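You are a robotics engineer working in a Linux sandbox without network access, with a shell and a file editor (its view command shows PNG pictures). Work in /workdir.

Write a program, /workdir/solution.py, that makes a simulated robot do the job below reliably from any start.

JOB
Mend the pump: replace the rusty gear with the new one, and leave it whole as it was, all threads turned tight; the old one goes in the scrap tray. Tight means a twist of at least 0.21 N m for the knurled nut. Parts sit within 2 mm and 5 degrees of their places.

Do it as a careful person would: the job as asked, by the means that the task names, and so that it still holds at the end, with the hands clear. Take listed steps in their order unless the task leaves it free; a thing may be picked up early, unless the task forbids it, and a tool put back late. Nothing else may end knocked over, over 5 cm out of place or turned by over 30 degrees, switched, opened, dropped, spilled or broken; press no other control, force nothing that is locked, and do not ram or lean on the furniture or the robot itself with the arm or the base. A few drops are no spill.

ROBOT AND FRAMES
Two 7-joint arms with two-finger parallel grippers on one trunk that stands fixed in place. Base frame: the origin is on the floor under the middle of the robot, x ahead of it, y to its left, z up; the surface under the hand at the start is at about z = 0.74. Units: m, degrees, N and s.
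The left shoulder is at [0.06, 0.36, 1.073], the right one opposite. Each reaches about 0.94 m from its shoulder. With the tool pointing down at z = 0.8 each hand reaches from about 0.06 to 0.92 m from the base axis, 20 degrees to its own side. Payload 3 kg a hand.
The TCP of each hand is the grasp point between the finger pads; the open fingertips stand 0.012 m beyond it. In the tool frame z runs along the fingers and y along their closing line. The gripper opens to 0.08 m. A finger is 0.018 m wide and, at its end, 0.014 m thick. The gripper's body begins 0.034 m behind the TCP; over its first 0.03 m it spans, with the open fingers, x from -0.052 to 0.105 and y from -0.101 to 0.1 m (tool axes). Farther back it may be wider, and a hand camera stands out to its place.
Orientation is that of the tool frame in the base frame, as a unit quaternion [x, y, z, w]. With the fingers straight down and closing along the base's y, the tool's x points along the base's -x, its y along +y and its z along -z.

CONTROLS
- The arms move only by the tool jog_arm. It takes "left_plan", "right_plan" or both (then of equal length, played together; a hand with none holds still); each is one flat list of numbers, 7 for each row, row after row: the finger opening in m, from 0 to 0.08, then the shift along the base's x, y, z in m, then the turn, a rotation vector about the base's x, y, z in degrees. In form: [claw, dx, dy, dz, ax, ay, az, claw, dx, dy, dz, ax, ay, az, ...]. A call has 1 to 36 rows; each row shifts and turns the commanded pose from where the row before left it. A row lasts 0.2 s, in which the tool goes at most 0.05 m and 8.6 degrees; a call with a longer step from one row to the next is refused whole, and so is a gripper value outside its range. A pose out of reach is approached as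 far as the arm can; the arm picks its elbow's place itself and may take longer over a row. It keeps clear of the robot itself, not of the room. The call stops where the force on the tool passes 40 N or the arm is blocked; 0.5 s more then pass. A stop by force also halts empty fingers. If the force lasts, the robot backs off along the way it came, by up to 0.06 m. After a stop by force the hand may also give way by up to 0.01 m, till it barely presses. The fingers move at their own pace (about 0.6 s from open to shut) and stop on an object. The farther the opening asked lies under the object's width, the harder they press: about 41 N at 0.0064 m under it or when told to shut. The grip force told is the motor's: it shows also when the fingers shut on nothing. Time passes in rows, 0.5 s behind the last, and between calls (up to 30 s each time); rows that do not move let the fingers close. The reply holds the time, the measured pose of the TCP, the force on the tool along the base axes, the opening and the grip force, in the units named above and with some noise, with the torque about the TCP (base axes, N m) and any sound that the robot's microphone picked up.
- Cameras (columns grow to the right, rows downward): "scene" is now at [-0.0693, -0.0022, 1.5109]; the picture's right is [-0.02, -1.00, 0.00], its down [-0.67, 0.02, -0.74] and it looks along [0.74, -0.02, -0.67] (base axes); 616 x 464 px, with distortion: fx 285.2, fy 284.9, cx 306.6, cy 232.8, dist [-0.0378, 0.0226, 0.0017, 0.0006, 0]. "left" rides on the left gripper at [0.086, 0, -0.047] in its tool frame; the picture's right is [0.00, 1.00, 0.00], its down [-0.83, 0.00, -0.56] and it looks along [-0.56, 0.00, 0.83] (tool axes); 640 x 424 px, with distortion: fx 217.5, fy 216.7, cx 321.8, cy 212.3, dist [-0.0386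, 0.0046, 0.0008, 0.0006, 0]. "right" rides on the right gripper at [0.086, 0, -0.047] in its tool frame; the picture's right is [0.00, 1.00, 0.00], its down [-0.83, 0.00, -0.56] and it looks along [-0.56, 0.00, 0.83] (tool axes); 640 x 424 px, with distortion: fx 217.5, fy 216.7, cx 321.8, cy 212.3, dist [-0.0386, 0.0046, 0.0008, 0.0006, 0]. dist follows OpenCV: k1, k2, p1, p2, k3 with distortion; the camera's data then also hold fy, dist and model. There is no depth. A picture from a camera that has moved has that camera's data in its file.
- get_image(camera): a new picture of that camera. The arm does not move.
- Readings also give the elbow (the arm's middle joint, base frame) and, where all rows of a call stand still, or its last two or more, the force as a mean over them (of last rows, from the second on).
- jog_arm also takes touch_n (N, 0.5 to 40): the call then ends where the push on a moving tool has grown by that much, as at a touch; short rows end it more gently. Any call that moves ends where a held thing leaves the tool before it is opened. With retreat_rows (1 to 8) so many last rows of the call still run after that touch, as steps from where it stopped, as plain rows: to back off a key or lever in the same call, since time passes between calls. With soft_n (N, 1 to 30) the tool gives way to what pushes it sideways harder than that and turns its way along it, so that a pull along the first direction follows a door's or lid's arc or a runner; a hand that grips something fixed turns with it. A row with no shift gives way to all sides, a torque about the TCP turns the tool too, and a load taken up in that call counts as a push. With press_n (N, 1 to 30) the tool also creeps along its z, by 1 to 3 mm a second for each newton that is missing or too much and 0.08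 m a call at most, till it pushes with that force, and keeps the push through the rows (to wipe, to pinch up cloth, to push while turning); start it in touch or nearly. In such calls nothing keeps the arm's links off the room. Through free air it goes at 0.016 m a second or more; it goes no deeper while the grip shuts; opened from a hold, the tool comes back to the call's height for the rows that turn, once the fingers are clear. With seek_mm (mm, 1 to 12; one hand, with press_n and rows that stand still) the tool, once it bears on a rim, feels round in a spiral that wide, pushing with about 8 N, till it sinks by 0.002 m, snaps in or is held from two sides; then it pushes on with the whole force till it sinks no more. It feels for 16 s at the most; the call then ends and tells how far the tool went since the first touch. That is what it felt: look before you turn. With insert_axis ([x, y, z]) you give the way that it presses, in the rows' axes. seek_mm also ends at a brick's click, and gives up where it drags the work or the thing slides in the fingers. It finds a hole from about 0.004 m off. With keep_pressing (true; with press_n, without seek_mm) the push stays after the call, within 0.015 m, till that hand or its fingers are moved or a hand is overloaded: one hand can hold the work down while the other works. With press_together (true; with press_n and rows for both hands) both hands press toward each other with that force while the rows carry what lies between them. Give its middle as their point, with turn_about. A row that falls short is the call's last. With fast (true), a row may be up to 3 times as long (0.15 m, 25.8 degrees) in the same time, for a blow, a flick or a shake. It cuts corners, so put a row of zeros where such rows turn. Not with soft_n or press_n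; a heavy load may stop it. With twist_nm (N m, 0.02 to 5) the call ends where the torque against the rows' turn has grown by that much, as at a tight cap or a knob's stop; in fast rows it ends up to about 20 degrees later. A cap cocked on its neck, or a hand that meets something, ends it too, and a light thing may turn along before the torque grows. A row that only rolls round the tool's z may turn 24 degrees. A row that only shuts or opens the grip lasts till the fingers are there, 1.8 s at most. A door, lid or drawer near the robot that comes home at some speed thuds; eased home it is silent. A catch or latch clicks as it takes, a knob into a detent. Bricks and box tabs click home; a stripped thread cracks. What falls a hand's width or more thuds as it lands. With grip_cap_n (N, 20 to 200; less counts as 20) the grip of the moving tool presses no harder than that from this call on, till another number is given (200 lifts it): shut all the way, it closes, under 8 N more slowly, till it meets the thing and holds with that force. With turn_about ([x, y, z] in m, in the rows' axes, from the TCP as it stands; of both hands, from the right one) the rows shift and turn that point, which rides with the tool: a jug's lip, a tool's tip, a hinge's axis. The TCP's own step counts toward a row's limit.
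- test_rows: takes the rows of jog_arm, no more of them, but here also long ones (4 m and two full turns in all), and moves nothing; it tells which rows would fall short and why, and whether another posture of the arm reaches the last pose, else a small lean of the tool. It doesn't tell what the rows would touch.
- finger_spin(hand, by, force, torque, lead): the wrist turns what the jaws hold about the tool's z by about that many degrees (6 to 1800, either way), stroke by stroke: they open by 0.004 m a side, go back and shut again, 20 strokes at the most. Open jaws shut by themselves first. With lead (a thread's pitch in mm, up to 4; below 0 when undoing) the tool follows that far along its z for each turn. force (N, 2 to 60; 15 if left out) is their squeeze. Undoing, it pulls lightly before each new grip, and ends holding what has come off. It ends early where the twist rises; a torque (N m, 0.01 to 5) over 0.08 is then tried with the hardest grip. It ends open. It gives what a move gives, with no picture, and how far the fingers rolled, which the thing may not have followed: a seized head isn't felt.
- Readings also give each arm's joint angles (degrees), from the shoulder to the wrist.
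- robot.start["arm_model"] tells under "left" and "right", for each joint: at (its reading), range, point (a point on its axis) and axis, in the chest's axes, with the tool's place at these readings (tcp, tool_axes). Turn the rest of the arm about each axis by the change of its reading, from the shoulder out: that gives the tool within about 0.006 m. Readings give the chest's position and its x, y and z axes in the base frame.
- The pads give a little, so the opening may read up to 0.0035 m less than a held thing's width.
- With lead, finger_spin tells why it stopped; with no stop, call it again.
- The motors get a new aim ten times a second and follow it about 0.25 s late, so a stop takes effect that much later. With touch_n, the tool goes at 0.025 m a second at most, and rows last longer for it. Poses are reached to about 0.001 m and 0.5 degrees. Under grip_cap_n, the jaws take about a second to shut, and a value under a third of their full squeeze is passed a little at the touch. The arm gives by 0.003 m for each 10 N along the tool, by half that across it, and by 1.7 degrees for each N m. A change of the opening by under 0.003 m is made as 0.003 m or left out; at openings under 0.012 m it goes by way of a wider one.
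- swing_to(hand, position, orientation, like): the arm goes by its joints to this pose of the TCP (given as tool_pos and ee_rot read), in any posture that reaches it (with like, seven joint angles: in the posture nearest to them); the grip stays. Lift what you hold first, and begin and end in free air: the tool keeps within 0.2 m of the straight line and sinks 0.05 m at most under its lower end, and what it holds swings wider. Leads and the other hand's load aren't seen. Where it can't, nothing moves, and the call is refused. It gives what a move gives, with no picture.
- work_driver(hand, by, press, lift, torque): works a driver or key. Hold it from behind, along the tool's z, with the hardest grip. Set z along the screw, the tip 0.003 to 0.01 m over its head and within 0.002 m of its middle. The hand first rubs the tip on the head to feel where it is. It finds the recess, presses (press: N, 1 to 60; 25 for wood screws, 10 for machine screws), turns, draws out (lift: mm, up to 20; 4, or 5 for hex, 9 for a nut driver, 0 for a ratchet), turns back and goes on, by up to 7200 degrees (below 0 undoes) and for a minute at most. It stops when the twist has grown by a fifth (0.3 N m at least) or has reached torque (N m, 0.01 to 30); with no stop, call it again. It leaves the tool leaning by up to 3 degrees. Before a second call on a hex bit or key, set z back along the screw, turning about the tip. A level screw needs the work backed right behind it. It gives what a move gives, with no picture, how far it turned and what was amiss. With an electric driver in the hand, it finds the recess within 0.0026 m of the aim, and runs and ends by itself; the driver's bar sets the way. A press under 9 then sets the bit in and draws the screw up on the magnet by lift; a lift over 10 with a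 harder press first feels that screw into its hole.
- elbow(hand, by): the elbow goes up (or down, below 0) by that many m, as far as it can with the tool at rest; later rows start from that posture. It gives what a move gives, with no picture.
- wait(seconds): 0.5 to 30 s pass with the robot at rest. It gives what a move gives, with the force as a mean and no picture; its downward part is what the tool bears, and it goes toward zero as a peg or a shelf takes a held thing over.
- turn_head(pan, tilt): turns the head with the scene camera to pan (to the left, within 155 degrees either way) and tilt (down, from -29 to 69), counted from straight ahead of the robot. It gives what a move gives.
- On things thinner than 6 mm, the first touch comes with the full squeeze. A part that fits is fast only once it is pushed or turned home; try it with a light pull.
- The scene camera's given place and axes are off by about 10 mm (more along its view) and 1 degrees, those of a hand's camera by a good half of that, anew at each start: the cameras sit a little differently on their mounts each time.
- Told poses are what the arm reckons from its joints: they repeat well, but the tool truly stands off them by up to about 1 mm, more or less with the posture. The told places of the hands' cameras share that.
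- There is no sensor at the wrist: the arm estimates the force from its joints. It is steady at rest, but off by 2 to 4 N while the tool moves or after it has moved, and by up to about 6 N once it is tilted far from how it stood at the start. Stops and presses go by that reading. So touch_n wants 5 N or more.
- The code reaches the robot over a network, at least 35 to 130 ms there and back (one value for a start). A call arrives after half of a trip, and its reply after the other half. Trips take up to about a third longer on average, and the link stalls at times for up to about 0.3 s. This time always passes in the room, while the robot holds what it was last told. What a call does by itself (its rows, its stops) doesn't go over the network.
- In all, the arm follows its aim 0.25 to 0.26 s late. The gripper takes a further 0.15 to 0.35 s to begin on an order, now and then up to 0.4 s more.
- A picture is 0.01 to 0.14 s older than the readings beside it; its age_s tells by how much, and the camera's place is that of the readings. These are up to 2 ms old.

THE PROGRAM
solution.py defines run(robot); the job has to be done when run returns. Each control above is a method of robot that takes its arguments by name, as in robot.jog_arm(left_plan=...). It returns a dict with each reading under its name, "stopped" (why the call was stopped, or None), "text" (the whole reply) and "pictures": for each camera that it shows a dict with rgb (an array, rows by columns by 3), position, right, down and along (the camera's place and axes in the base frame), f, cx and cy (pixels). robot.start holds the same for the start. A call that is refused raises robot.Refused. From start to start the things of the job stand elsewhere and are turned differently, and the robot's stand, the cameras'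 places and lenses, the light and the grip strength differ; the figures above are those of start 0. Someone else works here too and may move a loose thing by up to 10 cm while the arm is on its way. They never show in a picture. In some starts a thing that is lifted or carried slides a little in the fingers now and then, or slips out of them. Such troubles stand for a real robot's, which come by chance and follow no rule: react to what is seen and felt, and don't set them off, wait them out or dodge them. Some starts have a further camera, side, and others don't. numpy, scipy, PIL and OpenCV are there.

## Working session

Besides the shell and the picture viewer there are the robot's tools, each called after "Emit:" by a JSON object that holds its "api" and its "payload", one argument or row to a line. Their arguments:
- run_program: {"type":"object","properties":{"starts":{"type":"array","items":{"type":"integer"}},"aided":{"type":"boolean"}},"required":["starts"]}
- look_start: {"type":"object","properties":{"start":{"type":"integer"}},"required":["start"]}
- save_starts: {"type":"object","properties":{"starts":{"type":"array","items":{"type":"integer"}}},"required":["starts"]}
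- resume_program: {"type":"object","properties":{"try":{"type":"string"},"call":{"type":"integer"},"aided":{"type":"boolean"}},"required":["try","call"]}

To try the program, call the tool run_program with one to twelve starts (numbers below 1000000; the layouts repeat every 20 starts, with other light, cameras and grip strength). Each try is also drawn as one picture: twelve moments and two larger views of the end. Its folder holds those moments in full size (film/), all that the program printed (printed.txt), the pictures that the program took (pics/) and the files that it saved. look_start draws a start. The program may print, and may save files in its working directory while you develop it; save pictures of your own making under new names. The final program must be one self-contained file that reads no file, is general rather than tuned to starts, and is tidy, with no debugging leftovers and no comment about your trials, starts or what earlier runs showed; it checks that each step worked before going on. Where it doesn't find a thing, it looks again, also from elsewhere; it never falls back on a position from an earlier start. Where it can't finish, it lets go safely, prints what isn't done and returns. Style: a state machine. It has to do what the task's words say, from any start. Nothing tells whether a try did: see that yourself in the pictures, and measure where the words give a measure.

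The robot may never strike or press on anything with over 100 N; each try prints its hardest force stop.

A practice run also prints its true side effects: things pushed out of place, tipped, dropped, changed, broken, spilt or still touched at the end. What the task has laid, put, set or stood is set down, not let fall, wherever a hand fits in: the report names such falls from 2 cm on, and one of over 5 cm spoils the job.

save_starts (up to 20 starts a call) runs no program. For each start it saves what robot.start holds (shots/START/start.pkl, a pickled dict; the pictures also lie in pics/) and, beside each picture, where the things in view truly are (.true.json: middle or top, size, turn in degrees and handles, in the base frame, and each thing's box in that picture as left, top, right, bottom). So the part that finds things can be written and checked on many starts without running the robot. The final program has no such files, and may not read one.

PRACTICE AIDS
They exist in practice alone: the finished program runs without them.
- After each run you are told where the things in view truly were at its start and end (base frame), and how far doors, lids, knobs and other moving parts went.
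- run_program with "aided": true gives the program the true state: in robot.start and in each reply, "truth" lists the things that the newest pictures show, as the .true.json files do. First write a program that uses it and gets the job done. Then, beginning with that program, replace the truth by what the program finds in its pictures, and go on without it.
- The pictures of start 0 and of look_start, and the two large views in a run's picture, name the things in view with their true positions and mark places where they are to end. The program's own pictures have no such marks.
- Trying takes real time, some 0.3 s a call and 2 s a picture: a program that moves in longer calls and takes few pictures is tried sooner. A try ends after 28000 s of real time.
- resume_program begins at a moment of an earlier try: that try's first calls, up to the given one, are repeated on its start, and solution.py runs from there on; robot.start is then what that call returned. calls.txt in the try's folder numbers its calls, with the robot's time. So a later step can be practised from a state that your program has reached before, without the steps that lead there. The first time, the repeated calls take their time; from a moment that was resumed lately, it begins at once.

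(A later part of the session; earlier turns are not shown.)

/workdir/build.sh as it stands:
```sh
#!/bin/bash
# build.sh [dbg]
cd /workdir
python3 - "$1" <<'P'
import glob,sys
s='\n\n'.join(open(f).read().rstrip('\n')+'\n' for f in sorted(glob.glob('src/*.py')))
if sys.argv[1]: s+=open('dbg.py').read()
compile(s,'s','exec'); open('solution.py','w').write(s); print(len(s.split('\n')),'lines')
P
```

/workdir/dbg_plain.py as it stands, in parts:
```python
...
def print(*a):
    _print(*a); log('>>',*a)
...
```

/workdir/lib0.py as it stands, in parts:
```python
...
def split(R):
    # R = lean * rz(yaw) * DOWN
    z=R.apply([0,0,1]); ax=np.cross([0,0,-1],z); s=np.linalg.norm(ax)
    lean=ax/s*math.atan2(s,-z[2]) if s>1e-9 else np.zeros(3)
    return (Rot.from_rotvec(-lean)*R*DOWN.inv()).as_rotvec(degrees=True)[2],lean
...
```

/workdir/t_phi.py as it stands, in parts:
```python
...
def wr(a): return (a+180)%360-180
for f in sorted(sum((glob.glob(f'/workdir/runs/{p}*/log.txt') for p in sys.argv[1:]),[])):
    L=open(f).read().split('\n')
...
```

View /tmp/m215.png

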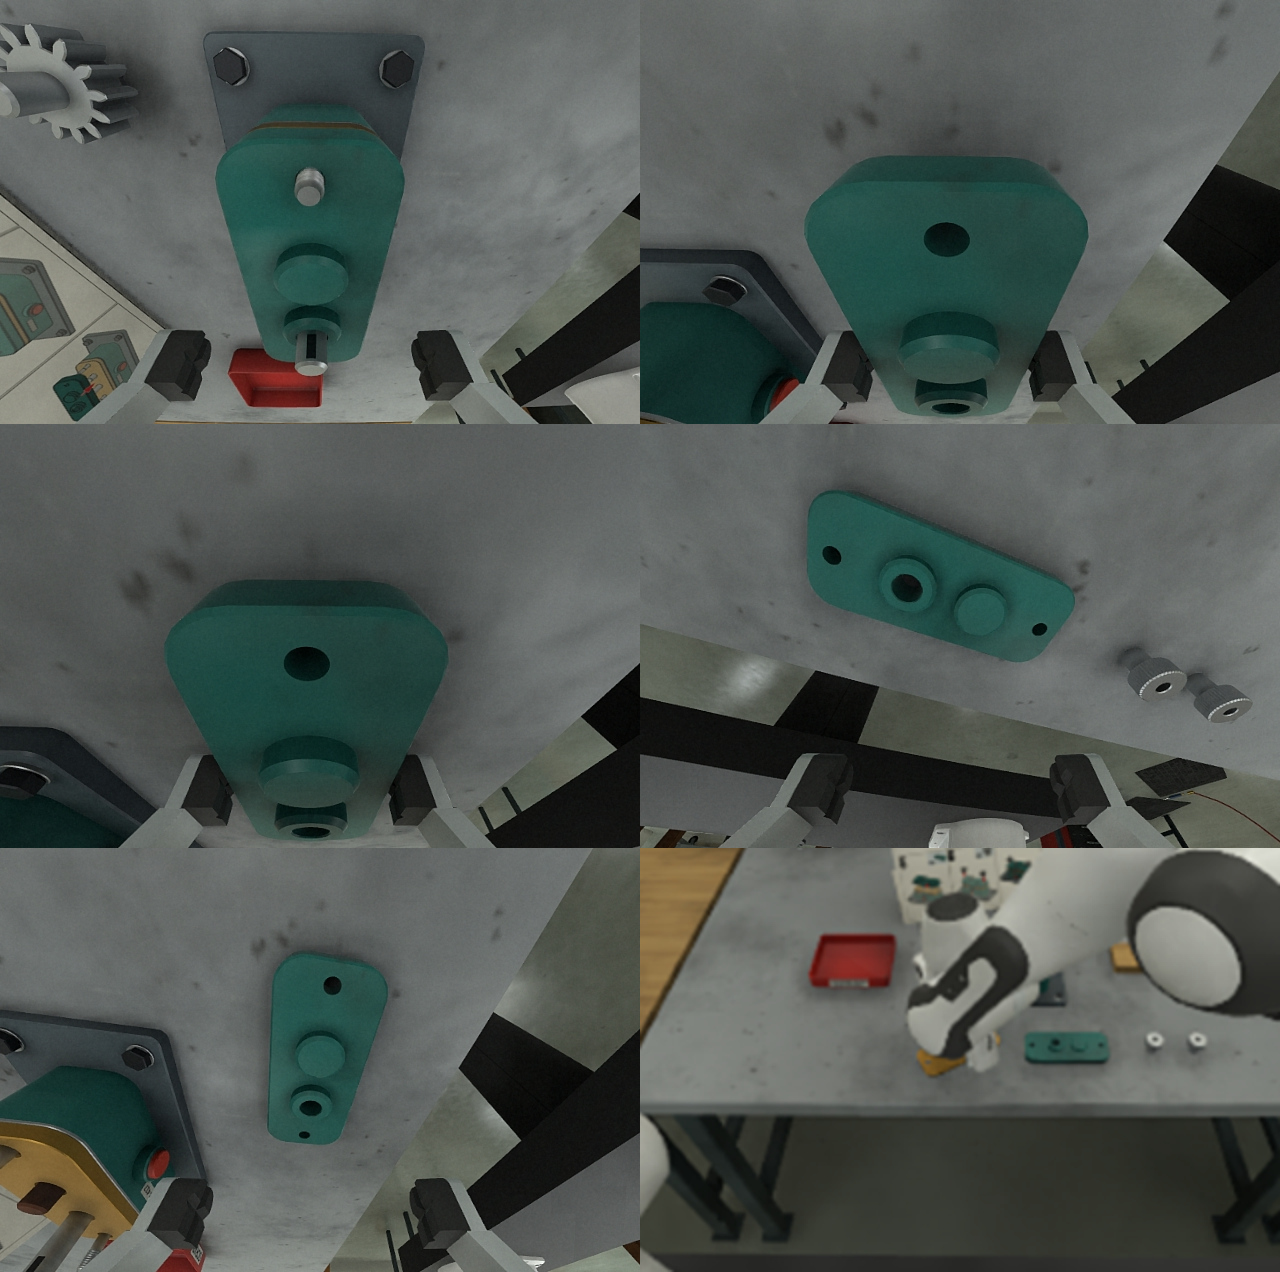

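```bash
cd /workdir && python3 - <<'P'
from PIL import Image
import json
d='runs/042_start215/'
names=['pics/260_right','pics/271_right','pics/274_right','pics/280_right']
W=Image.new('RGB',(1280,424*2))
for i,n in enumerate(names):
    W.paste(Image.open(d+n+'.png'),((i%2)*640,(i//2)*424))
    j=json.load(open(d+n+'.json')); print(n,{k:j[k] for k in j if k in('position','along','right','time')})
W.save('/tmp/m215.png')
P
grep -n "class Plate" -A75 src/e_things.py; cat dbg_plain.py
```

```text
pics/260_right {'position': [0.6307, -0.1365, 0.879], 'right': [-1.0, 0.0008, -0.0022], 'along': [0.0022, 0.5621, -0.827]}
pics/271_right {'position': [0.5252, -0.0333, 0.8248], 'right': [-0.8677, -0.497, -0.0017], 'along': [-0.2804, 0.4923, -0.824]}
pics/274_right {'position': [0.5251, -0.0333, 0.8037], 'right': [-0.868, -0.4966, -0.0023], 'along': [-0.2793, 0.4919, -0.8246]}
pics/280_right {'position': [0.5216, 0.0644, 0.8725], 'right': [0.6018, -0.7986, -0.0023], 'along': [-0.4501, -0.3369, -0.827]}


# ======================= development only =======================
import time as _time, pickle as _pickle, traceback as _tb
np.set_printoptions(precision=1,suppress=True,linewidth=220)
_LOG=open('log.txt','w',buffering=1); _J=[None]; _T0=_time.time(); _TRUTH={}; _N=[0]; _print=print
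def log(*a):
    t=max(h.readings['time'] for h in _J[0].hands) if _J[0] else 0
    _print(f'{t:6.1f}',*a,file=_LOG)
def print(*a):
    _print(*a); log('>>',*a)
def _p(T):
    return f'({T[0,3]*1e3:.1f},{T[1,3]*1e3:.1f},{T[2,3]*1e3:.1f}) tilt {tilt_of(T):.1f} yaw {bearing(T[:3,0]):.1f}'
def _t(h,T):
    return f'({T[0,3]*1e3:.1f},{T[1,3]*1e3:.1f},{T[2,3]*1e3:.1f}) yaw {h.yaw_of(T):.1f} lean {lean_of(T)}'
def _truth(thing):
    key={'cover':'pump cover','tray':'scrap tray','block':'gear block'}.get(thing.name,'knurled nut' if 'nut' in thing.name else thing.name)
    c=[t for t in _TRUTH.get('now',[]) if t['name']==key and 'centre' in t]
    if not c or thing.pose is None: return ''
    t=min(c,key=lambda t:norm(np.array(t['centre'])-thing.middle))
    return f" | truth-est {(np.array(t['centre'])-thing.middle)*1e3} tilt {t['tilt']} yaw {t['yaw']}"
def _wrap(cls,name,after):
    f=getattr(cls,name)
    def g(self,*a,**k):
        t=_time.process_time(); r=f(self,*a,**k); after(self,r,_time.process_time()-t,*a,**k); return r
    setattr(cls,name,g)
def _state(name):
    f=getattr(Job,name)
    def g(self):
        _J[0]=self; log('==',name.upper(),self.part.name if self.part else '',self.goal.name if self.goal else '',f'real {_time.time()-_T0:.0f} cpu {_time.process_time():.0f} call {_N[0]}')
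        return f(self)
    setattr(Job,name,g)
for _s in State:
    if _s is not State.END: _state(_s.name.lower())
_jog0=Hand.jog
def _jog(h,rows,**k):
    try: return _jog0(h,rows,**k)
    finally:
        snd=[x for x in h.readings['text'].split('\n') if 'sound' in x.lower() or 'heard' in x.lower()]; st=h.readings['stopped']
        log('   jog',h.name[0],len(rows),k or '',_t(h,h.pose),'gap',round(h.gap*1e3,1),'F',np.array(h.reading('contact_force')),'err',(h.pose-h.aim)[:3,3]*1e3,'q',*[round(a) for a in h.reading('joint angles')],'STOP '+st[:110] if st else '',*snd)
Hand.jog=_jog
_wrap(Hand,'can_pass',lambda h,r,dt,*p:log('   can_pass',h.name,r,*[_t(h,T) for T in p]))
_SC=[]
for _c in (Box,Gear,Nut,Flange): _wrap(_c,'likeness',lambda s,r,dt,views,pose,bl:_SC.append(f'{r:.2f}@{tilt_of(pose):.0f}'))
def _sc():
    s=' '.join(sorted(_SC)[::-1][:3] if len(_SC)>3 else _SC); _SC.clear(); return s
def _ident(b,r,dt,th,views,pt):
    old=th.pose; th.pose=r[0]; _META.setdefault('identify',[]).append((th.name,[v.n for v in views],pt,old))
    log('  identify',th.name,f'{r[1]:.2f}','near',pt*1e3,_p(th.pose) if r[1] else '',_sc(),f'{dt:.1f}s',_truth(th), f'seat-miss {(th.pose-th.seat)[:3,3]*1e3}' if r[1] and th.seat is not None and th.on_pump else ''); th.pose=old
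_wrap(Bench,'identify',_ident)
_wrap(Bench,'confirm',lambda b,r,dt,th,v:log('  confirm',th.name,r,_p(th.pose),_sc(),_truth(th)))
_wrap(Bench,'read_teeth',lambda b,r,dt,*a:log('  teeth',bearing(b.drive[:3,0])))
_wrap(Bench,'error_in',lambda b,r,dt,v:r.any() and log('   anchor',r*1e3))
_wrap(Bench,'leads',lambda b,r,dt,th,v:log('  leads',th.name,*[p[:2]*1e3 for p in r[:6]],f'{dt:.1f}s'))
_wrap(Worker,'measure',lambda w,r,dt:log('  pump',_p(w.bench.pump),*[(h.name,(h.mount.pose-h.mount.told)[:3,3]*1e3,h.offset*1e3,h.mount.grey*100,round(h.mount.clarity,2)) for h in w.hands]))
_lal=Worker.look_at_load
def _look_at_load(self):
    g=self.hand.grip
    try: return _lal(self)
    finally:
        n=self.hand.grip; log('  load',self.hand.load.name,'grip change',(n-g)[:3,3]*1e3,rotation_vector(n@inverse(g)),_p(self.hand.load.pose),_sc(),_truth(self.hand.load), 'target-miss',(self.hand.load.pose-self.target)[:3,3]*1e3)
Worker.look_at_load=_look_at_load
class _R:
    def __init__(s,r): s._r=r; s.start=r.start; s.Refused=r.Refused
    def __getattr__(s,n):
        def f(**k):
            _N[0]+=1; r=getattr(s._r,n)(**k)
            if 'truth' in r: _TRUTH['now']=r['truth']
            if n=='get_image': log('   pic',_N[0],k['camera'])
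            if n=='test_rows' and 'fall short' in r['text']: log('   ',r['text'][:200].replace('\n',' '))
            return r
        return f
def _look(h,v,dt):
    v.n=_N[0]
    _META[_N[0]]=dict(told=v.tool,gap=v.gap,mount=v.mount.pose,mtold=v.mount.told,grey=v.mount.grey,clarity=v.mount.clarity,hand=h.name,grip=h.grip,
        things={t.name:t.pose for t in _J[0].bench.things} if _J[0].bench else None,pump=_J[0].bench.pump if _J[0].bench else None)
    _META[_N[0]]['truth']=_TRUTH.get('now'); _META[_N[0]]['load']=h.load and h.load.name
    _pickle.dump(_META,open('meta.pkl','wb'))
_META={}; _wrap(Hand,'look',_look)
DROP=0.0
_rng=np.random.default_rng(); _ga=Hand.go_along; _INCARRY=[0]; _DROPS=[0]
def _go_along(h,path):
    if _INCARRY[0] and h.load is not None and _DROPS[0]<5 and _rng.random()<DROP:
        _DROPS[0]+=1; k=_rng.integers(2,max(3,len(path)-3)); path=path[:k+4]; rows=h.rows(path); h.aim=path[-1]
        for r in rows[k:]: r[0]=min(OPEN,h.gap+0.008)
        log('DROP',h.load.name,_p(path[k]@h.grip)); h.jog(rows); h.jog([[0.0]+[0]*6]); raise Trouble('dropped for a test')
    return _ga(h,path)
Hand.go_along=_go_along
_carry=Job.carry
def _c(self):
    _INCARRY[0]=1
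    try: return _carry(self)
    finally: _INCARRY[0]=0
Job.carry=_c
def run(robot):
    try: Job(_R(robot)).run()
    except Exception: log(_tb.format_exc()); raise
_wrap(Hand,'unwind',lambda h,r,dt,t:log('  unwind',h.name,_t(h,h.pose),h.reading('joint angles'),h.readings['stopped']))
_wrap(Job,'wind',lambda j,r,dt,*a,**k:log('  wound',r,'est z',round(j.part.pose[2,3]*1e3+16,1),'grip',j.hand.reading('gripper_force'),_truth(j.part)))
_wrap(Hand,'seek',lambda h,r,dt:log('  seek',r,_t(h,h.pose),h.readings['stopped'][:90] if h.readings['stopped'] else ''))
```

View /tmp/m215.png

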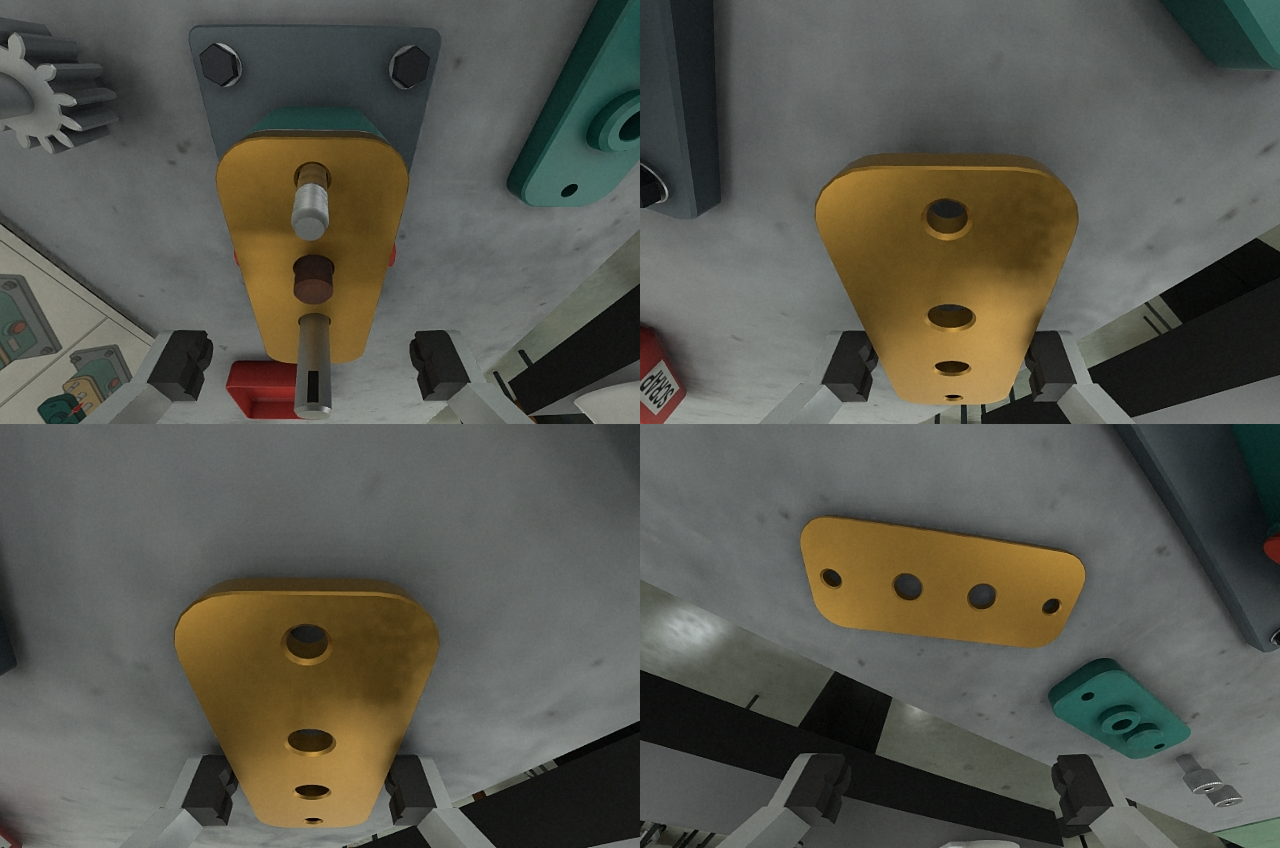

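```bash
cd /workdir; cat > solution.py <<'P'
def run(robot):
    s=robot.start
    for k in s:
        if k.startswith('right') or k in('time','stopped'): print(k,s[k])
P
sed -n 1,260p src/e_things.py
```

```text
# ----------------------------------------------------------------------------
# Things: how they look, how they may lie, and how they can be gripped
# ----------------------------------------------------------------------------

# Hues are redness and blueness against the table's, with a tolerance.
STEEL, TEAL, BRASS = ((0, 0), 0.1), ((-0.6, -0.06), 0.36), ((0.3, -0.8), 0.4)
RUST, RED, WOOD = ((0.42, -0.2), 0.28), ((1.1, -0.1), 0.5), ((0.25, -0.47), 0.17)

# How far a fit may move a thing along and about the axes.
ON_A_LEVEL, ANY_WAY = (0.004, 0.004, 1e-5, 0.01, 0.01, 4), (0.004, 0.004, 0.003, 3, 3, 6)
# The same for a thing in the fingers, in the tool's axes.
SNUGLY = (MM, 0.5 * MM, MM, 0.1, 0.05, 2)
SLID, SWUNG = (0.003, MM, 0.003, 0.1, 0.05, 2), (0.003, MM, 0.003, 0.1, 4, 2)


class Thing:
    """A loose thing.

    `rests` are the tilts that it can lie at, `steps` those from which it settles to a lower rest.
    `period` is its symmetry.
    """

    rests, steps = (0,), ()
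    berth = None        # where it is best parked
    in_doubt = False    # whether its pose is to be found afresh at the next look

    def __init__(self, name, shape, size, look, period, seat=None):
        self.name, self.shape, self.size, self.look, self.period = name, shape, size * MM, look, period
        self.pose = self.seat = seat

    @property
    def middle(self):
        return carry(self.pose, self.shape.middle)

    @property
    def on_pump(self):
        """Whether it is in or over its seat."""
        return self.pose is not None and norm((self.pose - self.seat)[:2, 3]) < 8 * MM

    @property
    def seated(self):
        return self.on_pump and self.matches(self.pose, self.seat)

    @property
    def entry(self):
        """The pose to which it goes down by itself."""
        return self.seat

    def matches(self, pose, wanted):
        miss = (pose - wanted)[:3, 3]
        return norm(miss[:2]) < 2 * MM and abs(miss[2]) < 1.3 * MM and self.askew(pose, wanted) < 3

    def askew(self, pose, wanted):
        return twist_between(pose, wanted)

    def alike(self, pose):
        """The poses that are as good as this one."""
        return [pose]

    def spun(self, pose):
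        """The poses that it may have been turned to by a touch."""
        return [pose @ turn(z=a) for a in (0, -3, 3)]

    def perches(self):
        """The poses in which it may sit in its seat, or part of the way in."""
        return [pose @ shift(z=z * MM) for pose in self.spun(self.seat) for z in range(0, 36, 2)]

    def may_enter(self, grip):
        """Whether it can be put in its seat from this pose in the tool frame."""
        return True

    def resembles(self, other):
        """Whether another thing has about its hue."""
        return norm(np.subtract(self.look[0], other.look[0])) < self.look[1] + 0.1

    def mask(self, view):
        return view.hue_within(*self.look) & ~view.bare

    def likeness(self, views, pose, blockers):
        """How well the views show it at this pose, by its edges and its hue."""
        skin, hits = carry(pose, self.shape.skin), []
        for view in views:
            x, y = view.pixels(skin[view.sees(skin, [*view.hand, *blockers])]).astype(int).T
            hits.extend(view.hue_within(*self.look)[y, x])
        share, enough = sum(hits) / (len(hits) + 1), 0.7 if self.look is STEEL else 0.4
        return agreement(views, self.shape, pose, blockers) * min(1, share / enough)

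    def fits(self, views, poses, reach, blockers):
        """The likeliest poses near the given ones."""
        return best_fits(views, self.shape, poses, reach, ANY_WAY, blockers)

    def checked(self, view, blockers):
        """Its pose, moved a little on its level to where a view shows it."""
        return best_fits([view], self.shape, [self.pose], 0.006, ON_A_LEVEL, blockers)[0]

    def lying(self, point, yaw, tilt=0.0, spin=0.0):
        """Its pose at rest on a level, with its middle above a point of that level."""
        T = turn(z=yaw) @ turn(y=tilt) @ turn(z=spin)
        lowest = carry(T, self.shape.skin)[:, 2].min() if tilt else 0
        return placed(T, point - [*carry(T, self.shape.middle)[:2], lowest])

    def rest_poses(self, point):
        poses = []
        for tilt in self.rests:
            yaws = np.arange(0, 360, 12.0) if tilt % 180 else np.arange(0, self.period, 5.0)
            poses += [self.lying(point, yaw, tilt, self.period / 2) for yaw in yaws]
        return poses

    def tumbled(self, views, points, pump):
        """Sets of poses at any tilt near points of the levels that it may have fallen on."""
        return []

    def set_poses(self, tilt, grip):
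        """The poses in which a hand with this grip may set it down, with its middle over the origin."""
        spin = 90 - bearing(grip[1, :3])
        return [self.lying(np.zeros(3), yaw, tilt, spin + flip)
                for flip in ((0, 180) if tilt else (0,)) for yaw in np.arange(0, 360, 30.0)]


class Box(Thing):
    """The tray or the block. Its edges are soft, so it is known by the patch of its hue."""

    def evidence(self, view, blockers):
        """For each pixel: 1 if it has the hue, 0 if it may be hidden, else -1."""
        hidden = np.any([view.silhouette(shape, T) for shape, T in [*view.hand, *blockers]], axis=0)
        return np.where(self.mask(view), 1, hidden - 1).astype(np.float32)

    def likeness(self, views, pose, blockers):
        hits = misses = 0
        for view in views:
            evidence, inside = self.evidence(view, blockers), view.silhouette(self.shape, pose)
            border = cv2.dilate(inside, np.ones((25, 25))) > inside
            hits += (evidence[inside > 0] > 0).sum()
            misses += (evidence[inside > 0] < 0).sum() + (evidence[border] > 0).sum()
        return (hits / (hits + misses + 50)) ** 3

    def fits(self, views, poses, reach, blockers):
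        evidence = [self.evidence(view, blockers) for view in views]
        return [covering(views, evidence, self.shape, pose, (0, 1, 5)) for pose in poses[::9]]

    def checked(self, view, blockers):
        return self.pose


class Grasp:
    """A way to take a thing: the tool in the thing's frame, and the width that it closes on."""

    def __init__(self, tool, width, slack, drawback):
        self.tool, self.drawback = tool, drawback
        self.width, self.opening = width * MM, (width + slack) * MM


class Flange(Thing):
    """The cover or the wear plate, taken across its width."""

    def __init__(self, name, shape, look, period, seat, grip_height, rests):
        super().__init__(name, shape, 80, look, period, seat)
        self.grip_height, self.rests = grip_height, rests

    def grasps(self):
        return [Grasp(stance((x * MM, 0, (self.grip_height + higher) * MM), yaw), 58, slack,
                      abs(x) + 30 * higher)
                for x in (0, -20, 20, -40, 40) for yaw in (0, 180) for higher, slack in ((0, 20), (2, 10))]

    def tumbled(self, views, points, pump):
        evidence = []
        for view in views:
            mask, body = self.mask(view), view.silhouette(BODY, pump) > 0
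            on_body = np.where(mask, 0.15 if self.look is TEAL else 1, -0.4)
            evidence.append(np.where(body, on_body, 2 * mask - 1).astype(np.float32))
        ways = [turn(z=yaw) @ turn(x=tilt) for yaw in range(0, self.period, 180) for tilt in self.rests]
        middle = shift(*self.shape.middle)
        ways = [middle @ way @ turn(z=a) @ inverse(middle) for way in ways for a in (0, -2, 2)]
        for point in points:
            for yaw in range(0, 180, 45):
                pose = covering(views, evidence, self.shape, self.lying(point, yaw), range(6))
                yield [pose @ way for way in ways], 0.008


class Round(Thing):
    """A gear or a nut, taken across its axis, with the closing line level if that is in reach."""

    def holds(self, slant):
        """Height, width and slack of its grips, for a tool at this angle to its axis."""
        raise NotImplementedError

    def askew(self, pose, wanted):
        return angle_between(pose[:3, 2], wanted[:3, 2])

    def tumbled(self, views, points, pump):
        tilts = [(yaw, tilt) for tilt in range(6, 180, 12)
                 for yaw in np.arange(0, 360, 12 / math.sin(math.radians(tilt)))]
        for point in points:
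            yield [self.lying(point, yaw, tilt, spin) for yaw, tilt in tilts for spin in self.spins], 0.025

    def grasps(self):
        axis = self.pose[:3, 2]
        if norm(axis[:2]) < 0.15:
            ways = [(yaw, 0) for yaw in range(0, 360, 15)]
        else:
            ways = [(bearing(axis) + yaw, roll) for yaw in (0, 180) for roll in (0, -16, 16)]
        found = []
        for yaw, roll in ways:
            for lean in np.arange(-55, 56, 5.0) if axis[2] < 0.99 else np.arange(-50, 51, 10.0):
                tool = turn(z=roll) @ inverse(self.pose) @ stance((0, 0, 0), yaw) @ turn(y=lean)
                slant = angle_between(tool[:3, 2], -UP)
                for back in (0,) if slant <= 30 else (3.5, 7):
                    found += [Grasp(placed(tool, height * MM * UP) @ shift(z=-back * MM), width, slack,
                                    abs(lean) + slant + 8 * abs(roll) + 50 * (back > 5))
                              for height, width, slack in self.holds(slant)]
        return found


class Gear(Round):
    rests, spins = (0, 43, 90, 127, 180), (0, TOOTH / 2)
    wheel = shift(z=24.5 * MM)

    def __init__(self, name, look, seat):
        super().__init__(name, GEAR, 45, look, TOOTH, seat)

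    def holds(self, slant):
        a = math.radians(slant)
        clear_of_wheel = 36.8 + (12 - 3.5 * (slant > 30)) * math.cos(a) + 9 * math.sin(a)
        by_shaft = [(clear_of_wheel, 14, 16)] if slant <= 90 else []
        by_wheel = [(24.5, 44, 16)] if tilt_of(self.pose) > 20 else []
        return by_shaft + by_wheel

    def likeness(self, views, pose, blockers):
        """A gear on its side shows only some of its edges: its faces are in the shade."""
        return super().likeness(views, pose, blockers) * (1.45 if 25 < tilt_of(pose) < 155 else 1)

    def fits(self, views, poses, reach, blockers):
        """A gear on its side looks much the same end for end, so it is tried both ways."""
        found = super().fits(views, poses, reach, blockers)
        flip = self.wheel @ turn(x=180) @ inverse(self.wheel)
        return found + [pose @ flip for pose in found if abs(tilt_of(pose) - 90) < 20]

    def alike(self, pose):
        return [pose @ turn(z=k * TOOTH) for k in range(TEETH)]

    def spun(self, pose):
        return [pose @ turn(z=a * TOOTH / 7) for a in range(-3, 4)]

    def perches(self):
        """It may also hang askew in the mouth of its pocket, or lie across it."""
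        ways = [(z, tilt, yaw) for z in (12, 17, 22) for tilt in (10, 19, 28) for yaw in range(0, 360, 20)]
        ways += [(18, tilt, yaw) for tilt in range(42, 175, 12) for yaw in range(0, 360, 12)]
        return super().perches() + [
            self.seat @ shift(z=z * MM) @ self.wheel @ turn(z=yaw) @ turn(y=tilt) @ turn(z=spin)
            @ inverse(self.wheel) for z, tilt, yaw in ways for spin in self.spins]

    def may_enter(self, grip):
        """Its teeth and its axis are known well enough only if it was taken upright, from above."""
        return tilt_of(self.pose) < 10 and angle_between(grip[:3, 2], -UP) < 24


class Nut(Round):
    rests, steps, spins = (0, 73, 90, 180), (112,), (0,)

    def __init__(self, name, seat):
```

Emit:
{"api": "resume_program", "payload": {
  "try": "042_start215",
  "call": 234
}}

```text
start 215: the program ran to its end; ended at 523 s after 0 calls; force stops 1, the hardest at 40 N; side effects: gp plate is still touched; picture: runs/043_start215/film.png
truly, at the start (base frame, m): drive gear middle [0.63, -0.031, 0.798], turned -90.0 degrees; new gear middle [0.739, -0.129, 0.767], turned -21.0 degrees; wear plate middle [0.63, -0.05, 0.798], turned -90.0 degrees; pump cover middle [0.63, -0.05, 0.813], turned -90.0 degrees; knurled nut middle [0.63, 0.008, 0.832], turned -90.0 degrees; knurled nut middle [0.63, -0.108, 0.832], turned -90.0 degrees; scrap top [0.68, 0.25, 0.744], turned -90.0 degrees; gear block middle [0.69, -0.29, 0.752], turned -90.0 degrees; scrap tray middle [0.68, 0.25, 0.755], turned -90.0 degrees
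truly, at the end (base frame, m): drive gear middle [0.63, -0.031, 0.798], turned -90.0 degrees; new gear middle [0.739, -0.129, 0.767], turned -21.0 degrees; wear plate middle [0.483, 0.042, 0.744], turned -60.0 degrees; pump cover middle [0.483, -0.138, 0.751], turned -90.0 degrees; knurled nut middle [0.482, -0.353, 0.756], turned -22.0 degrees; knurled nut middle [0.483, -0.282, 0.756], turned 26.0 degrees; scrap top [0.68, 0.25, 0.744], turned -90.0 degrees; scrap tray middle [0.68, 0.25, 0.755], turned -90.0 degrees; gear block middle [0.69, -0.29, 0.752], turned -90.0 degrees
stopped None
time 522.8
right_tool_pos [0.4825, 0.0424, 0.7565]
right_ee_rot [0.865, -0.501, -0.001, -0.002]
right_contact_force [1.0, -1.3, -2.5]
right_wrist_torque [0.03, 0.04, -0.02]
right_finger_gap 0.0574
right_gripper_force 43.9
right_joint angles [45.2, 37.1, -1.5, 117.6, 2.4, 25.1, -77.9]
right_elbow [0.242, -0.179, 1.2749]
right joints allow a turn about the tool's z of [230.0, -170.0]
```

Emit:
{"api": "resume_program", "payload": {
  "try": "042_start215",
  "call": 236
}}

```text
start 215: the program ran to its end; ended at 524 s after 0 calls; force stops 0; side effects: gp plate is still touched; picture: runs/044_start215/film.png
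truly, at the start (base frame, m): drive gear middle [0.63, -0.031, 0.798], turned -90.0 degrees; new gear middle [0.739, -0.129, 0.767], turned -21.0 degrees; wear plate middle [0.63, -0.05, 0.798], turned -90.0 degrees; pump cover middle [0.63, -0.05, 0.813], turned -90.0 degrees; knurled nut middle [0.63, 0.008, 0.832], turned -90.0 degrees; knurled nut middle [0.63, -0.108, 0.832], turned -90.0 degrees; scrap top [0.68, 0.25, 0.744], turned -90.0 degrees; gear block middle [0.69, -0.29, 0.752], turned -90.0 degrees; scrap tray middle [0.68, 0.25, 0.755], turned -90.0 degrees
truly, at the end (base frame, m): drive gear middle [0.63, -0.031, 0.798], turned -90.0 degrees; new gear middle [0.739, -0.129, 0.767], turned -21.0 degrees; wear plate middle [0.483, 0.042, 0.745], turned -60.0 degrees; pump cover middle [0.483, -0.138, 0.751], turned -90.0 degrees; knurled nut middle [0.482, -0.353, 0.756], turned -22.0 degrees; knurled nut middle [0.483, -0.282, 0.756], turned 26.0 degrees; scrap top [0.68, 0.25, 0.744], turned -90.0 degrees; scrap tray middle [0.68, 0.25, 0.755], turned -90.0 degrees; gear block middle [0.69, -0.29, 0.752], turned -90.0 degrees
stopped None
time 524.4
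right_tool_pos [0.4824, 0.0423, 0.7579]
right_ee_rot [0.865, -0.501, -0.001, -0.002]
right_contact_force [0.6, -1.0, -4.0]
right_wrist_torque [-0.06, 0.04, -0.04]
right_finger_gap 0.0574
right_gripper_force 43.9
right_joint angles [45.1, 36.9, -1.4, 117.7, 2.4, 25.3, -78.0]
right_elbow [0.242, -0.18, 1.2759]
right joints allow a turn about the tool's z of [230.0, -170.0]
```

Emit:
{"api": "resume_program", "payload": {
  "try": "042_start215",
  "call": 237
}}

```text
start 215: the program ran to its end; ended at 526 s after 0 calls; force stops 0; side effects: none; picture: runs/045_start215/film.png
truly, at the start (base frame, m): drive gear middle [0.63, -0.031, 0.798], turned -90.0 degrees; new gear middle [0.739, -0.129, 0.767], turned -21.0 degrees; wear plate middle [0.63, -0.05, 0.798], turned -90.0 degrees; pump cover middle [0.63, -0.05, 0.813], turned -90.0 degrees; knurled nut middle [0.63, 0.008, 0.832], turned -90.0 degrees; knurled nut middle [0.63, -0.108, 0.832], turned -90.0 degrees; scrap top [0.68, 0.25, 0.744], turned -90.0 degrees; gear block middle [0.69, -0.29, 0.752], turned -90.0 degrees; scrap tray middle [0.68, 0.25, 0.755], turned -90.0 degrees
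truly, at the end (base frame, m): drive gear middle [0.63, -0.031, 0.798], turned -90.0 degrees; new gear middle [0.739, -0.129, 0.767], turned -21.0 degrees; wear plate middle [0.483, 0.042, 0.744], turned -60.0 degrees; pump cover middle [0.483, -0.138, 0.751], turned -90.0 degrees; knurled nut middle [0.482, -0.353, 0.756], turned -22.0 degrees; knurled nut middle [0.483, -0.282, 0.756], turned 26.0 degrees; scrap top [0.68, 0.25, 0.744], turned -90.0 degrees; scrap tray middle [0.68, 0.25, 0.755], turned -90.0 degrees; gear block middle [0.69, -0.29, 0.752], turned -90.0 degrees
stopped None
time 525.6
right_tool_pos [0.4827, 0.0424, 0.758]
right_ee_rot [0.865, -0.502, -0.001, -0.002]
right_contact_force [1.3, -1.3, 0.6]
right_mean force [0.85, -1.36, -0.62]
right_wrist_torque [-0.05, 0.09, -0.18]
right_finger_gap 0.0783
right_gripper_force 0.2
right_joint angles [45.1, 36.9, -1.4, 117.7, 2.4, 25.3, -78.0]
right_elbow [0.242, -0.18, 1.276]
right joints allow a turn about the tool's z of [230.0, -170.0]
```

Emit:
{"api": "resume_program", "payload": {
  "try": "042_start215",
  "call": 229
}}

```text
start 215: the program ran to its end; ended at 509 s after 0 calls; force stops 1, the hardest at 40 N; side effects: gp plate is still touched; picture: runs/046_start215/film.png
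truly, at the start (base frame, m): drive gear middle [0.63, -0.031, 0.798], turned -90.0 degrees; new gear middle [0.739, -0.129, 0.767], turned -21.0 degrees; wear plate middle [0.63, -0.05, 0.798], turned -90.0 degrees; pump cover middle [0.63, -0.05, 0.813], turned -90.0 degrees; knurled nut middle [0.63, 0.008, 0.832], turned -90.0 degrees; knurled nut middle [0.63, -0.108, 0.832], turned -90.0 degrees; scrap top [0.68, 0.25, 0.744], turned -90.0 degrees; gear block middle [0.69, -0.29, 0.752], turned -90.0 degrees; scrap tray middle [0.68, 0.25, 0.755], turned -90.0 degrees
truly, at the end (base frame, m): drive gear middle [0.63, -0.031, 0.799], turned -90.0 degrees; new gear middle [0.739, -0.129, 0.767], turned -21.0 degrees; wear plate middle [0.63, -0.05, 0.798], turned -90.0 degrees; pump cover middle [0.483, -0.138, 0.751], turned -90.0 degrees; knurled nut middle [0.482, -0.353, 0.756], turned -22.0 degrees; knurled nut middle [0.483, -0.282, 0.756], turned 26.0 degrees; rusty gear middle [0.63, -0.07, 0.787], turned -90.0 degrees; scrap top [0.68, 0.25, 0.744], turned -90.0 degrees; gear block middle [0.69, -0.29, 0.752], turned -90.0 degrees; gear pump leaflet middle [0.943, -0.014, 0.873], turned -75.0 degrees; scrap tray middle [0.68, 0.25, 0.755], turned -90.0 degrees
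stopped None
time 509.4
right_tool_pos [0.6301, -0.0494, 0.8109]
right_ee_rot [-0.707, 0.707, -0.002, 0.001]
right_contact_force [0.1, -1.7, -1.3]
right_mean force [-0.65, -1.85, -1.12]
right_wrist_torque [0.08, -0.06, -0.07]
right_finger_gap 0.0574
right_gripper_force 43.0
right_joint angles [37.7, 38.6, -9.6, 103.9, 9.4, 38.1, -67.3]
right_elbow [0.275, -0.211, 1.269]
right joints allow a turn about the tool's z of [210.0, -180.0]
```

```bash
cd /workdir; grep -n "Flange(" -A2 src/g_bench.py; grep -n "def fingers" -B12 -A16 src/*.py; cat src/h_worker.py
```

```text
103:        self.plate = Flange("wear plate", PLATE, BRASS, 180, seat(0, PLATE_Z), 13.6, (0,))
104:        self.cover = Flange("cover", COVER, TEAL, 360, seat(0, COVER_Z), 15.5, (0, 180))
105-        self.nuts = [Nut("far nut", seat(-STUD_X, NUT_Z)), Nut("shaft-side nut", seat(STUD_X, NUT_Z))]
106-        self.tray, self.block = Box("tray", TRAY, 110, RED, 180), Box("block", BLOCK, 65, WOOD, 180)
src/b_models.py-101-def pad_edges(side):
src/b_models.py-102-    """The outline of a finger's dark pad, by which the camera is set right."""
src/b_models.py-103-    shape = Shape(0.8)
src/b_models.py-104-    for a, b in (((8.87, 1.5, 9.84), (8.87, 8, 9.84)), ((8.87, 9.34, 8.5), (8.87, 9.43, -5)),
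src/b_models.py-105-                 ((6, 8.37, -5.44), (-8, 8.37, -5.44)), ((-8.54, 2, -5.44), (-8.54, 8, -5.44))):
src/b_models.py-106-        shape.line(np.multiply(a, (1, side, 1)), np.multiply(b, (1, side, 1)))
src/b_models.py-107-    return shape
src/b_models.py-108-
src/b_models.py-109-
src/b_models.py-110-PAD_EDGES = {side: pad_edges(side) for side in (1, -1)}
src/b_models.py-111-
src/b_models.py-112-
src/b_models.py:113:def fingers(tool, gap):
src/b_models.py-114-    return [(FINGER, tool @ turn(z=a) @ shift(y=gap / 2)) for a in (0, 180)]
# ----------------------------------------------------------------------------
# The two hands at the bench: one works, the other waits aside
# ----------------------------------------------------------------------------

HIGH = TABLE_Z + 0.32       # a hand at this height passes over everything
SAG = 5 * MM                # more room under a load, which may slide down in the fingers
# Where a hand looks for the pump from: ahead, to its own side, and its yaw.
OVERVIEWS = ((0.45, 0.3, 0), (0.55, 0.1, 0), (0.55, 0.4, 0), (0.6, 0.2, 90), (0.6, 0.2, -90))


class Worker:
    """Travels and looks. `hands` has the hand that is nearer to the pump first."""

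    def __init__(self, robot):
        self.hands = [Hand(robot, name) for name in ("right", "left")]
        self.hand = self.hands[0]
        self.bench, self.measured, self.surveyed = None, False, False

    def above(self, tool, obstacles=None, gap=None):
        """The lowest pose over this one at which the hand, with its load, has room to travel."""
        hand = self.hand
        obstacles = obstacles or self.bench.obstacles(hand.load)
        gap = gap or (hand.claw if hand.load is None else hand.gap)

        def has_room(pose):
            load = [] if hand.load is None else [(hand.load.shape, shift(z=-SAG) @ pose @ hand.grip, 0)]
            return obstacles.leave_room(hand.parts(pose, gap) + load, MARGIN)

        if has_room(tool):
            return tool
        low, high = tool[2, 3], max(tool[2, 3], HIGH)
        while high - low > 2 * MM:
            z = (low + high) / 2
            low, high = (low, z) if has_room(level_with(tool, z)) else (z, high)
        return level_with(tool, high)

    def travel(self, target):
        """Takes the hand to a pose, over what is in the way. A load is carried low and slowly."""
        hand, obstacles = self.hand, self.bench.obstacles(self.hand.load)
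        step = 0.03 if hand.load is None else 0.018
        if hand.load is None and hand.is_wound_up:
            self.stand_aside(hand)
        way = [hand.aim, *hand.way(hand.aim, target, step)]
        if hand.load is not None:
            way[1:-1] = [level_with(pose, obstacles.level) for pose in way[1:-1]]
        heights = np.array([self.above(pose, obstacles)[2, 3] for pose in way])
        rows = np.arange(len(way))
        heights = (heights - step * np.maximum(abs(rows - rows[:, None]) - 1, 0)).max(1)
        way = [level_with(pose, z) for pose, z in zip(way, heights)]
        hand.go_along([*hand.way(hand.aim, way[0], step), *way, *hand.way(way[-1], target, step), target])

    def look(self):
        """A view from where the working hand is. It sets the hand right by the pump, if that shows."""
        hand, view = self.hand, self.hand.look()
        if hand.load is not None:
            hand.load.pose = view.tool @ hand.grip
        if self.measured:
            hand.correct(self.bench.error_in(view), [view])
        return view

    def stand_aside(self, hand):
        """Takes an empty hand up and out to its own side, and unwinds the arm there."""
        aside = at_height(hand.shoulder + (0.33, math.copysign(0.2, hand.shoulder[1]), 0), HIGH)
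        start, tool = hand.aim, stance(aside, 0)
        if distance(start, tool) > 0.01:
            inward = 0.12 * (aside - start[:3, 3]) / distance(start, tool)
            hand.move(shift(z=0.08) @ start, raised_to(shift(*inward) @ start, HIGH), tool)
        if hand.is_wound_up or distance(hand.pose, tool) > 0.01:
            hand.unwind(tool)

    def take_over(self, hand):
        for other in self.hands:
            if other is not hand or other.is_wound_up:
                self.stand_aside(other)
        self.hand = hand

    def look_at(self, point, count, lowest=0.09, without=None, earlier=()):
        """Views of a point from new sides; fewer, if there is no room for them."""
        self.hand.claw, views = OPEN, []
        for _ in range(count):
            tool = self.bench.viewpoint(self.hand, point, [*earlier, *views], lowest, without)
            if tool is not None:
                with suppress(OutOfReach):
                    self.travel(tool)
                views.append(self.look())
        return [view for view in views if view.sees(point[None])[0]]

    def study(self, point, lowest, without, earlier=()):
        """Two views of a point, by the other hand if the point is far from this one."""
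        def span(hand):
            return norm((point - hand.shoulder)[:2])

        nearer = min(self.hands, key=span)
        if span(self.hand) > min(0.82, span(nearer) + 0.25):
            self.take_over(nearer)
        return self.look_at(point, 2, lowest, without, earlier)

    def first_views(self):
        """Views from where the hands stand, and then from high up all over the table."""
        views = [hand.look() for hand in self.hands]
        for view in views:
            mount_by_pads(view)
            view.mount.grey = np.median(view.raw_hue, axis=(0, 1))
        yield from views
        for hand in self.hands:
            self.take_over(hand)
            for x, y, yaw in OVERVIEWS:
                position = x, math.copysign(y, hand.shoulder[1]), HIGH
                hand.go(raised_to(hand.aim, HIGH), stance(position, yaw))
                yield hand.look()

    def measure(self):
        """Measures the pump, both cameras and the table. Returns the views that it took."""
        pumps, views, self.measured = {}, {}, False
        for hand in reversed(self.hands):
            self.take_over(hand)
            pump = self.bench.pump
            own_side = pump[:3, 3] + (0, math.copysign(0.14, hand.shoulder[1]), 0)
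            wide = self.look_at(own_side, 1, HIGH - TABLE_Z - 0.02)
            close = self.look_at(pump[:3, 3] + 0.115 * UP, 3, 0.05)
            if len(close) == 3:
                pump = calibrate(close, pump)
            clarity = hand.mount.clarity * agreement(close, PUMP, pump) / USUAL
            if len(close) < 3 or clarity < 0.55:
                raise Trouble("the pump does not show from close by")
            set_grey(close[0], pump)
            pumps[hand], views[hand], hand.mount.clarity = pump, wide + close, min(clarity, 1.0)
        self.bench, self.measured = Bench(pumps[self.hand]), True
        for hand in self.hands:
            hand.correct((self.bench.pump - pumps[hand])[:3, 3], views[hand])
        return sum(views.values(), [])

    def lookouts(self):
        """Points from over which the whole table can be searched."""
        middle = self.bench.pump[:3, 3]
        return [middle + (x, y, 0.02) for y in (-0.14, 0.14, -0.38, 0.38) for x in (-0.12, 0.12)]

    def follow_lead(self, thing, point):
        """Looks for a thing near a point, and once more if in doubt. Returns if found, and the views."""
        bench = self.bench
        views = self.study(point, 0.08, thing)
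        pose, likeness = bench.identify(thing, views, point) if views else (None, 0)
        if HINT < likeness < SURE:
            point = carry(pose, thing.shape.middle)
            views += self.study(point, 0.08, thing, views)
            pose, likeness = bench.identify(thing, views, point)
        # Rust hardly stands out from the tray's red.
        in_tray = thing is bench.rusty and likeness > HINT / 2 and bench.is_scrapped(pose)
        found = likeness > DOUBTFUL or in_tray
        if found:
            bench.note(thing, pose)
            for view in views:
                bench.table.add(view, bench.solids())
        return found, views

    def find(self, thing, leads):
        """Finds a thing by the leads and what shows near them, all over the table, or on the pump."""
        bench, lookouts, visited = self.bench, self.lookouts(), []
        on_top = [carry(bench.pump, np.array([x, 0, 0.07])) for x in (-0.02, 0.03, -0.06) if self.surveyed]
        while leads or lookouts or on_top:
            if lookouts and not leads:
                point = lookouts.pop(0)
                views = self.study(point, 0.16, thing)
            else:
                point = (leads or on_top).pop(0)
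                found, views = self.follow_lead(thing, point)
                if found:
                    return
                visited.append(point)
            if views and len(visited) < 12:
                shown = bench.leads(thing, views)
                for reach in (0.1, 0.25):
                    fresh = [p for p in shown if norm((p - point)[:2]) < reach
                             and all(norm((p - q)[:2]) > 0.015 for q in visited + leads)]
                    leads += fresh[:1]
        raise Trouble(f"the {thing.name} is not to be found")

    def look_at_load(self):
        """Measures how the load sits in the fingers now. Returns the view, and its likeness there."""
        hand, thing = self.hand, self.hand.load
        view = self.look()
        pose, likeness = self.bench.in_fingers(thing, view, hand.grip)
        if likeness > LIKELY:
            hand.grip, thing.pose = inverse(view.tool) @ pose, pose
        return view, likeness
```

```bash
cd /workdir && cp clean_v3.py solution.py; for f in runs/0[2-4]*/log.txt; do awk -v f=$f '/==/{s=$3" "$4" "$5" "$6} /passed its limit/ && /jog/{print f, s, $0}' $f; done | sed 's/runs\///; s/\/log.txt//; s/  */ /g; s/STOP stopped in//; s/(right hand): the force on the tool passed its//; s/(the readings.*//; s/ q .* row/ row/' | cut -c1-260; ls runs/0[2-4]*/log.txt | wc -l
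```

```text
020_start11 LOWER far nut TABLE 378.3 jog r 12 {'touch_n': 6} (481.2,-331.4,766.6) yaw 179.7 lean [-0.3 -0.3] gap 27.0 F [-0.5 -0.2 0.2] err [0. 0. 0.] elb 1.31  row 11  limit at 40 N 
020_start8 LOWER far nut TABLE 362.8 jog r 12 {'touch_n': 6} (482.2,-432.2,766.7) yaw 180.2 lean [0.1 0.3] gap 27.1 F [-1.1 -0.8 -1.1] err [0. 0. 0.] elb 1.3  row 11  limit at 40 N 
021_start13 LOWER far nut TABLE 451.2 jog r 12 {'touch_n': 6} (531.8,-231.2,766.5) yaw 209.7 lean [0.6 0.3] gap 27.3 F [ 0. -0.8 1.2] err [0. 0. 0.] elb 1.31  row 11  limit at 40 N 
027_start19 DRAG new gear TABLE 968.9 jog r 34 {'press_n': 15} (727.9,-155.3,823.7) yaw -91.0 lean [ 1. -2.7] gap 30.0 F [3.1 0. 0.4] err [0. 0. 0.] row 13  limit at 42 N 
030_start36 DRAG wear plate TABLE 964.2 jog r 38 {'press_n': 15} (548.4,-51.2,767.1) yaw -48.2 lean [-0. -0.1] gap 0.0 F [-1.3 0.8 2.5] err [0. 0. 0.] row 9  limit at 94 N 
040_start97 SCREW shaft-side nut SEAT 1207.4 jog r 12 (630.9,-90.9,850.4) yaw 200.1 lean [0.3 0.2] gap 39.1 F [ 1.8 -0.8 -1.6] err [0. 0. 0.] row 4  limit at 40 N 
97
```

```bash
cd /workdir && ls runs/043_start215 runs/044_start215; wc -l runs/04[3-6]_start215/calls.txt; python3 - <<'P'
import numpy as np
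R=[]
for r in ('042','043','044','045','046'):
    L=[l.split() for l in open(f'/workdir/runs/{r}_start215/calls.txt') if l[0].isdigit()]
    R.append(L)
n=min(len(L) for L in R); print(n)
T=np.array([[float(l[1]) for l in L[:n]] for L in R]); D=np.diff(T,axis=1,prepend=0)
for k in range(n):
    if np.ptp(D[:,k])>0.25: print(k+1,R[0][k][3],T[0,k],D[:,k].round(1))
P
```

```text
runs/043_start215:
calls.txt
film
film.png
printed.txt
solution.py

runs/044_start215:
calls.txt
film
film.png
printed.txt
solution.py
  234 runs/043_start215/calls.txt
  236 runs/044_start215/calls.txt
  237 runs/045_start215/calls.txt
  229 runs/046_start215/calls.txt
  936 total
229
```

```bash
cd /workdir && python3 - <<'P'
import numpy as np
R=[]
for r in ('042','043','044','045','046'):
    L=[l.split() for l in open(f'/workdir/runs/{r}_start215/calls.txt') if l[0].isdigit()]
    R.append(L)
n=229
T=np.array([[float(l[1]) for l in L[:n]] for L in R]); D=np.diff(T,axis=1,prepend=0)
print(T[:,-1])
for k in range(n):
    if np.ptp(D[:,k])>0.05: print(k+1,R[0][k][3],T[0,k],D[:,k].round(1))
P
tail -8 runs/044_start215/calls.txt; tail -4 runs/043_start215/calls.txt
```

```text
[509.4 509.4 509.4 509.4 509.4]
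229 509.4 s jog_arm
230 512.4 s jog_arm
231 516.9 s jog_arm
232 517.0 s get_image
233 519.2 s jog_arm
234 522.8 s jog_arm
235 522.9 s get_image
236 524.4 s jog_arm
231 516.9 s jog_arm
232 517.0 s get_image
233 519.2 s jog_arm
234 522.8 s jog_arm
```

```bash
cd /workdir && cp dbg_plain.py dbg.py && ./build.sh dbg && ls runs/042_start219/pics | grep png | tail -32 | tr '\n' ' '; python3 - <<'P'
from PIL import Image, ImageDraw
import glob
fs=sorted(glob.glob('/workdir/runs/042_start219/pics/*.png'))[-22:-2]
W=Image.new('RGB',(4*400,5*300))
for i,f in enumerate(fs):
    im=Image.open(f).crop((120,124,520,424)); ImageDraw.Draw(im).text((5,5),f[-13:],fill=(255,255,0))
    W.paste(im,((i%4)*400,(i//4)*300))
W.save('/tmp/m219.png')
P
```

```text
2376 lines
388_right.png 390_right.png 392_right.png 396_right.png 404_right.png 413_right.png 418_right.png 420_right.png 422_right.png 424_right.png 427_right.png 439_right.png 446_right.png 543_right.png 545_right.png 548_right.png 550_right.png 553_right.png 562_right.png 569_right.png 577_right.png 582_right.png 589_right.png 592_right.png 595_right.png 600_right.png 602_right.png 606_right.png 614_right.png 621_right.png 723_right.png 725_right.png 
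```

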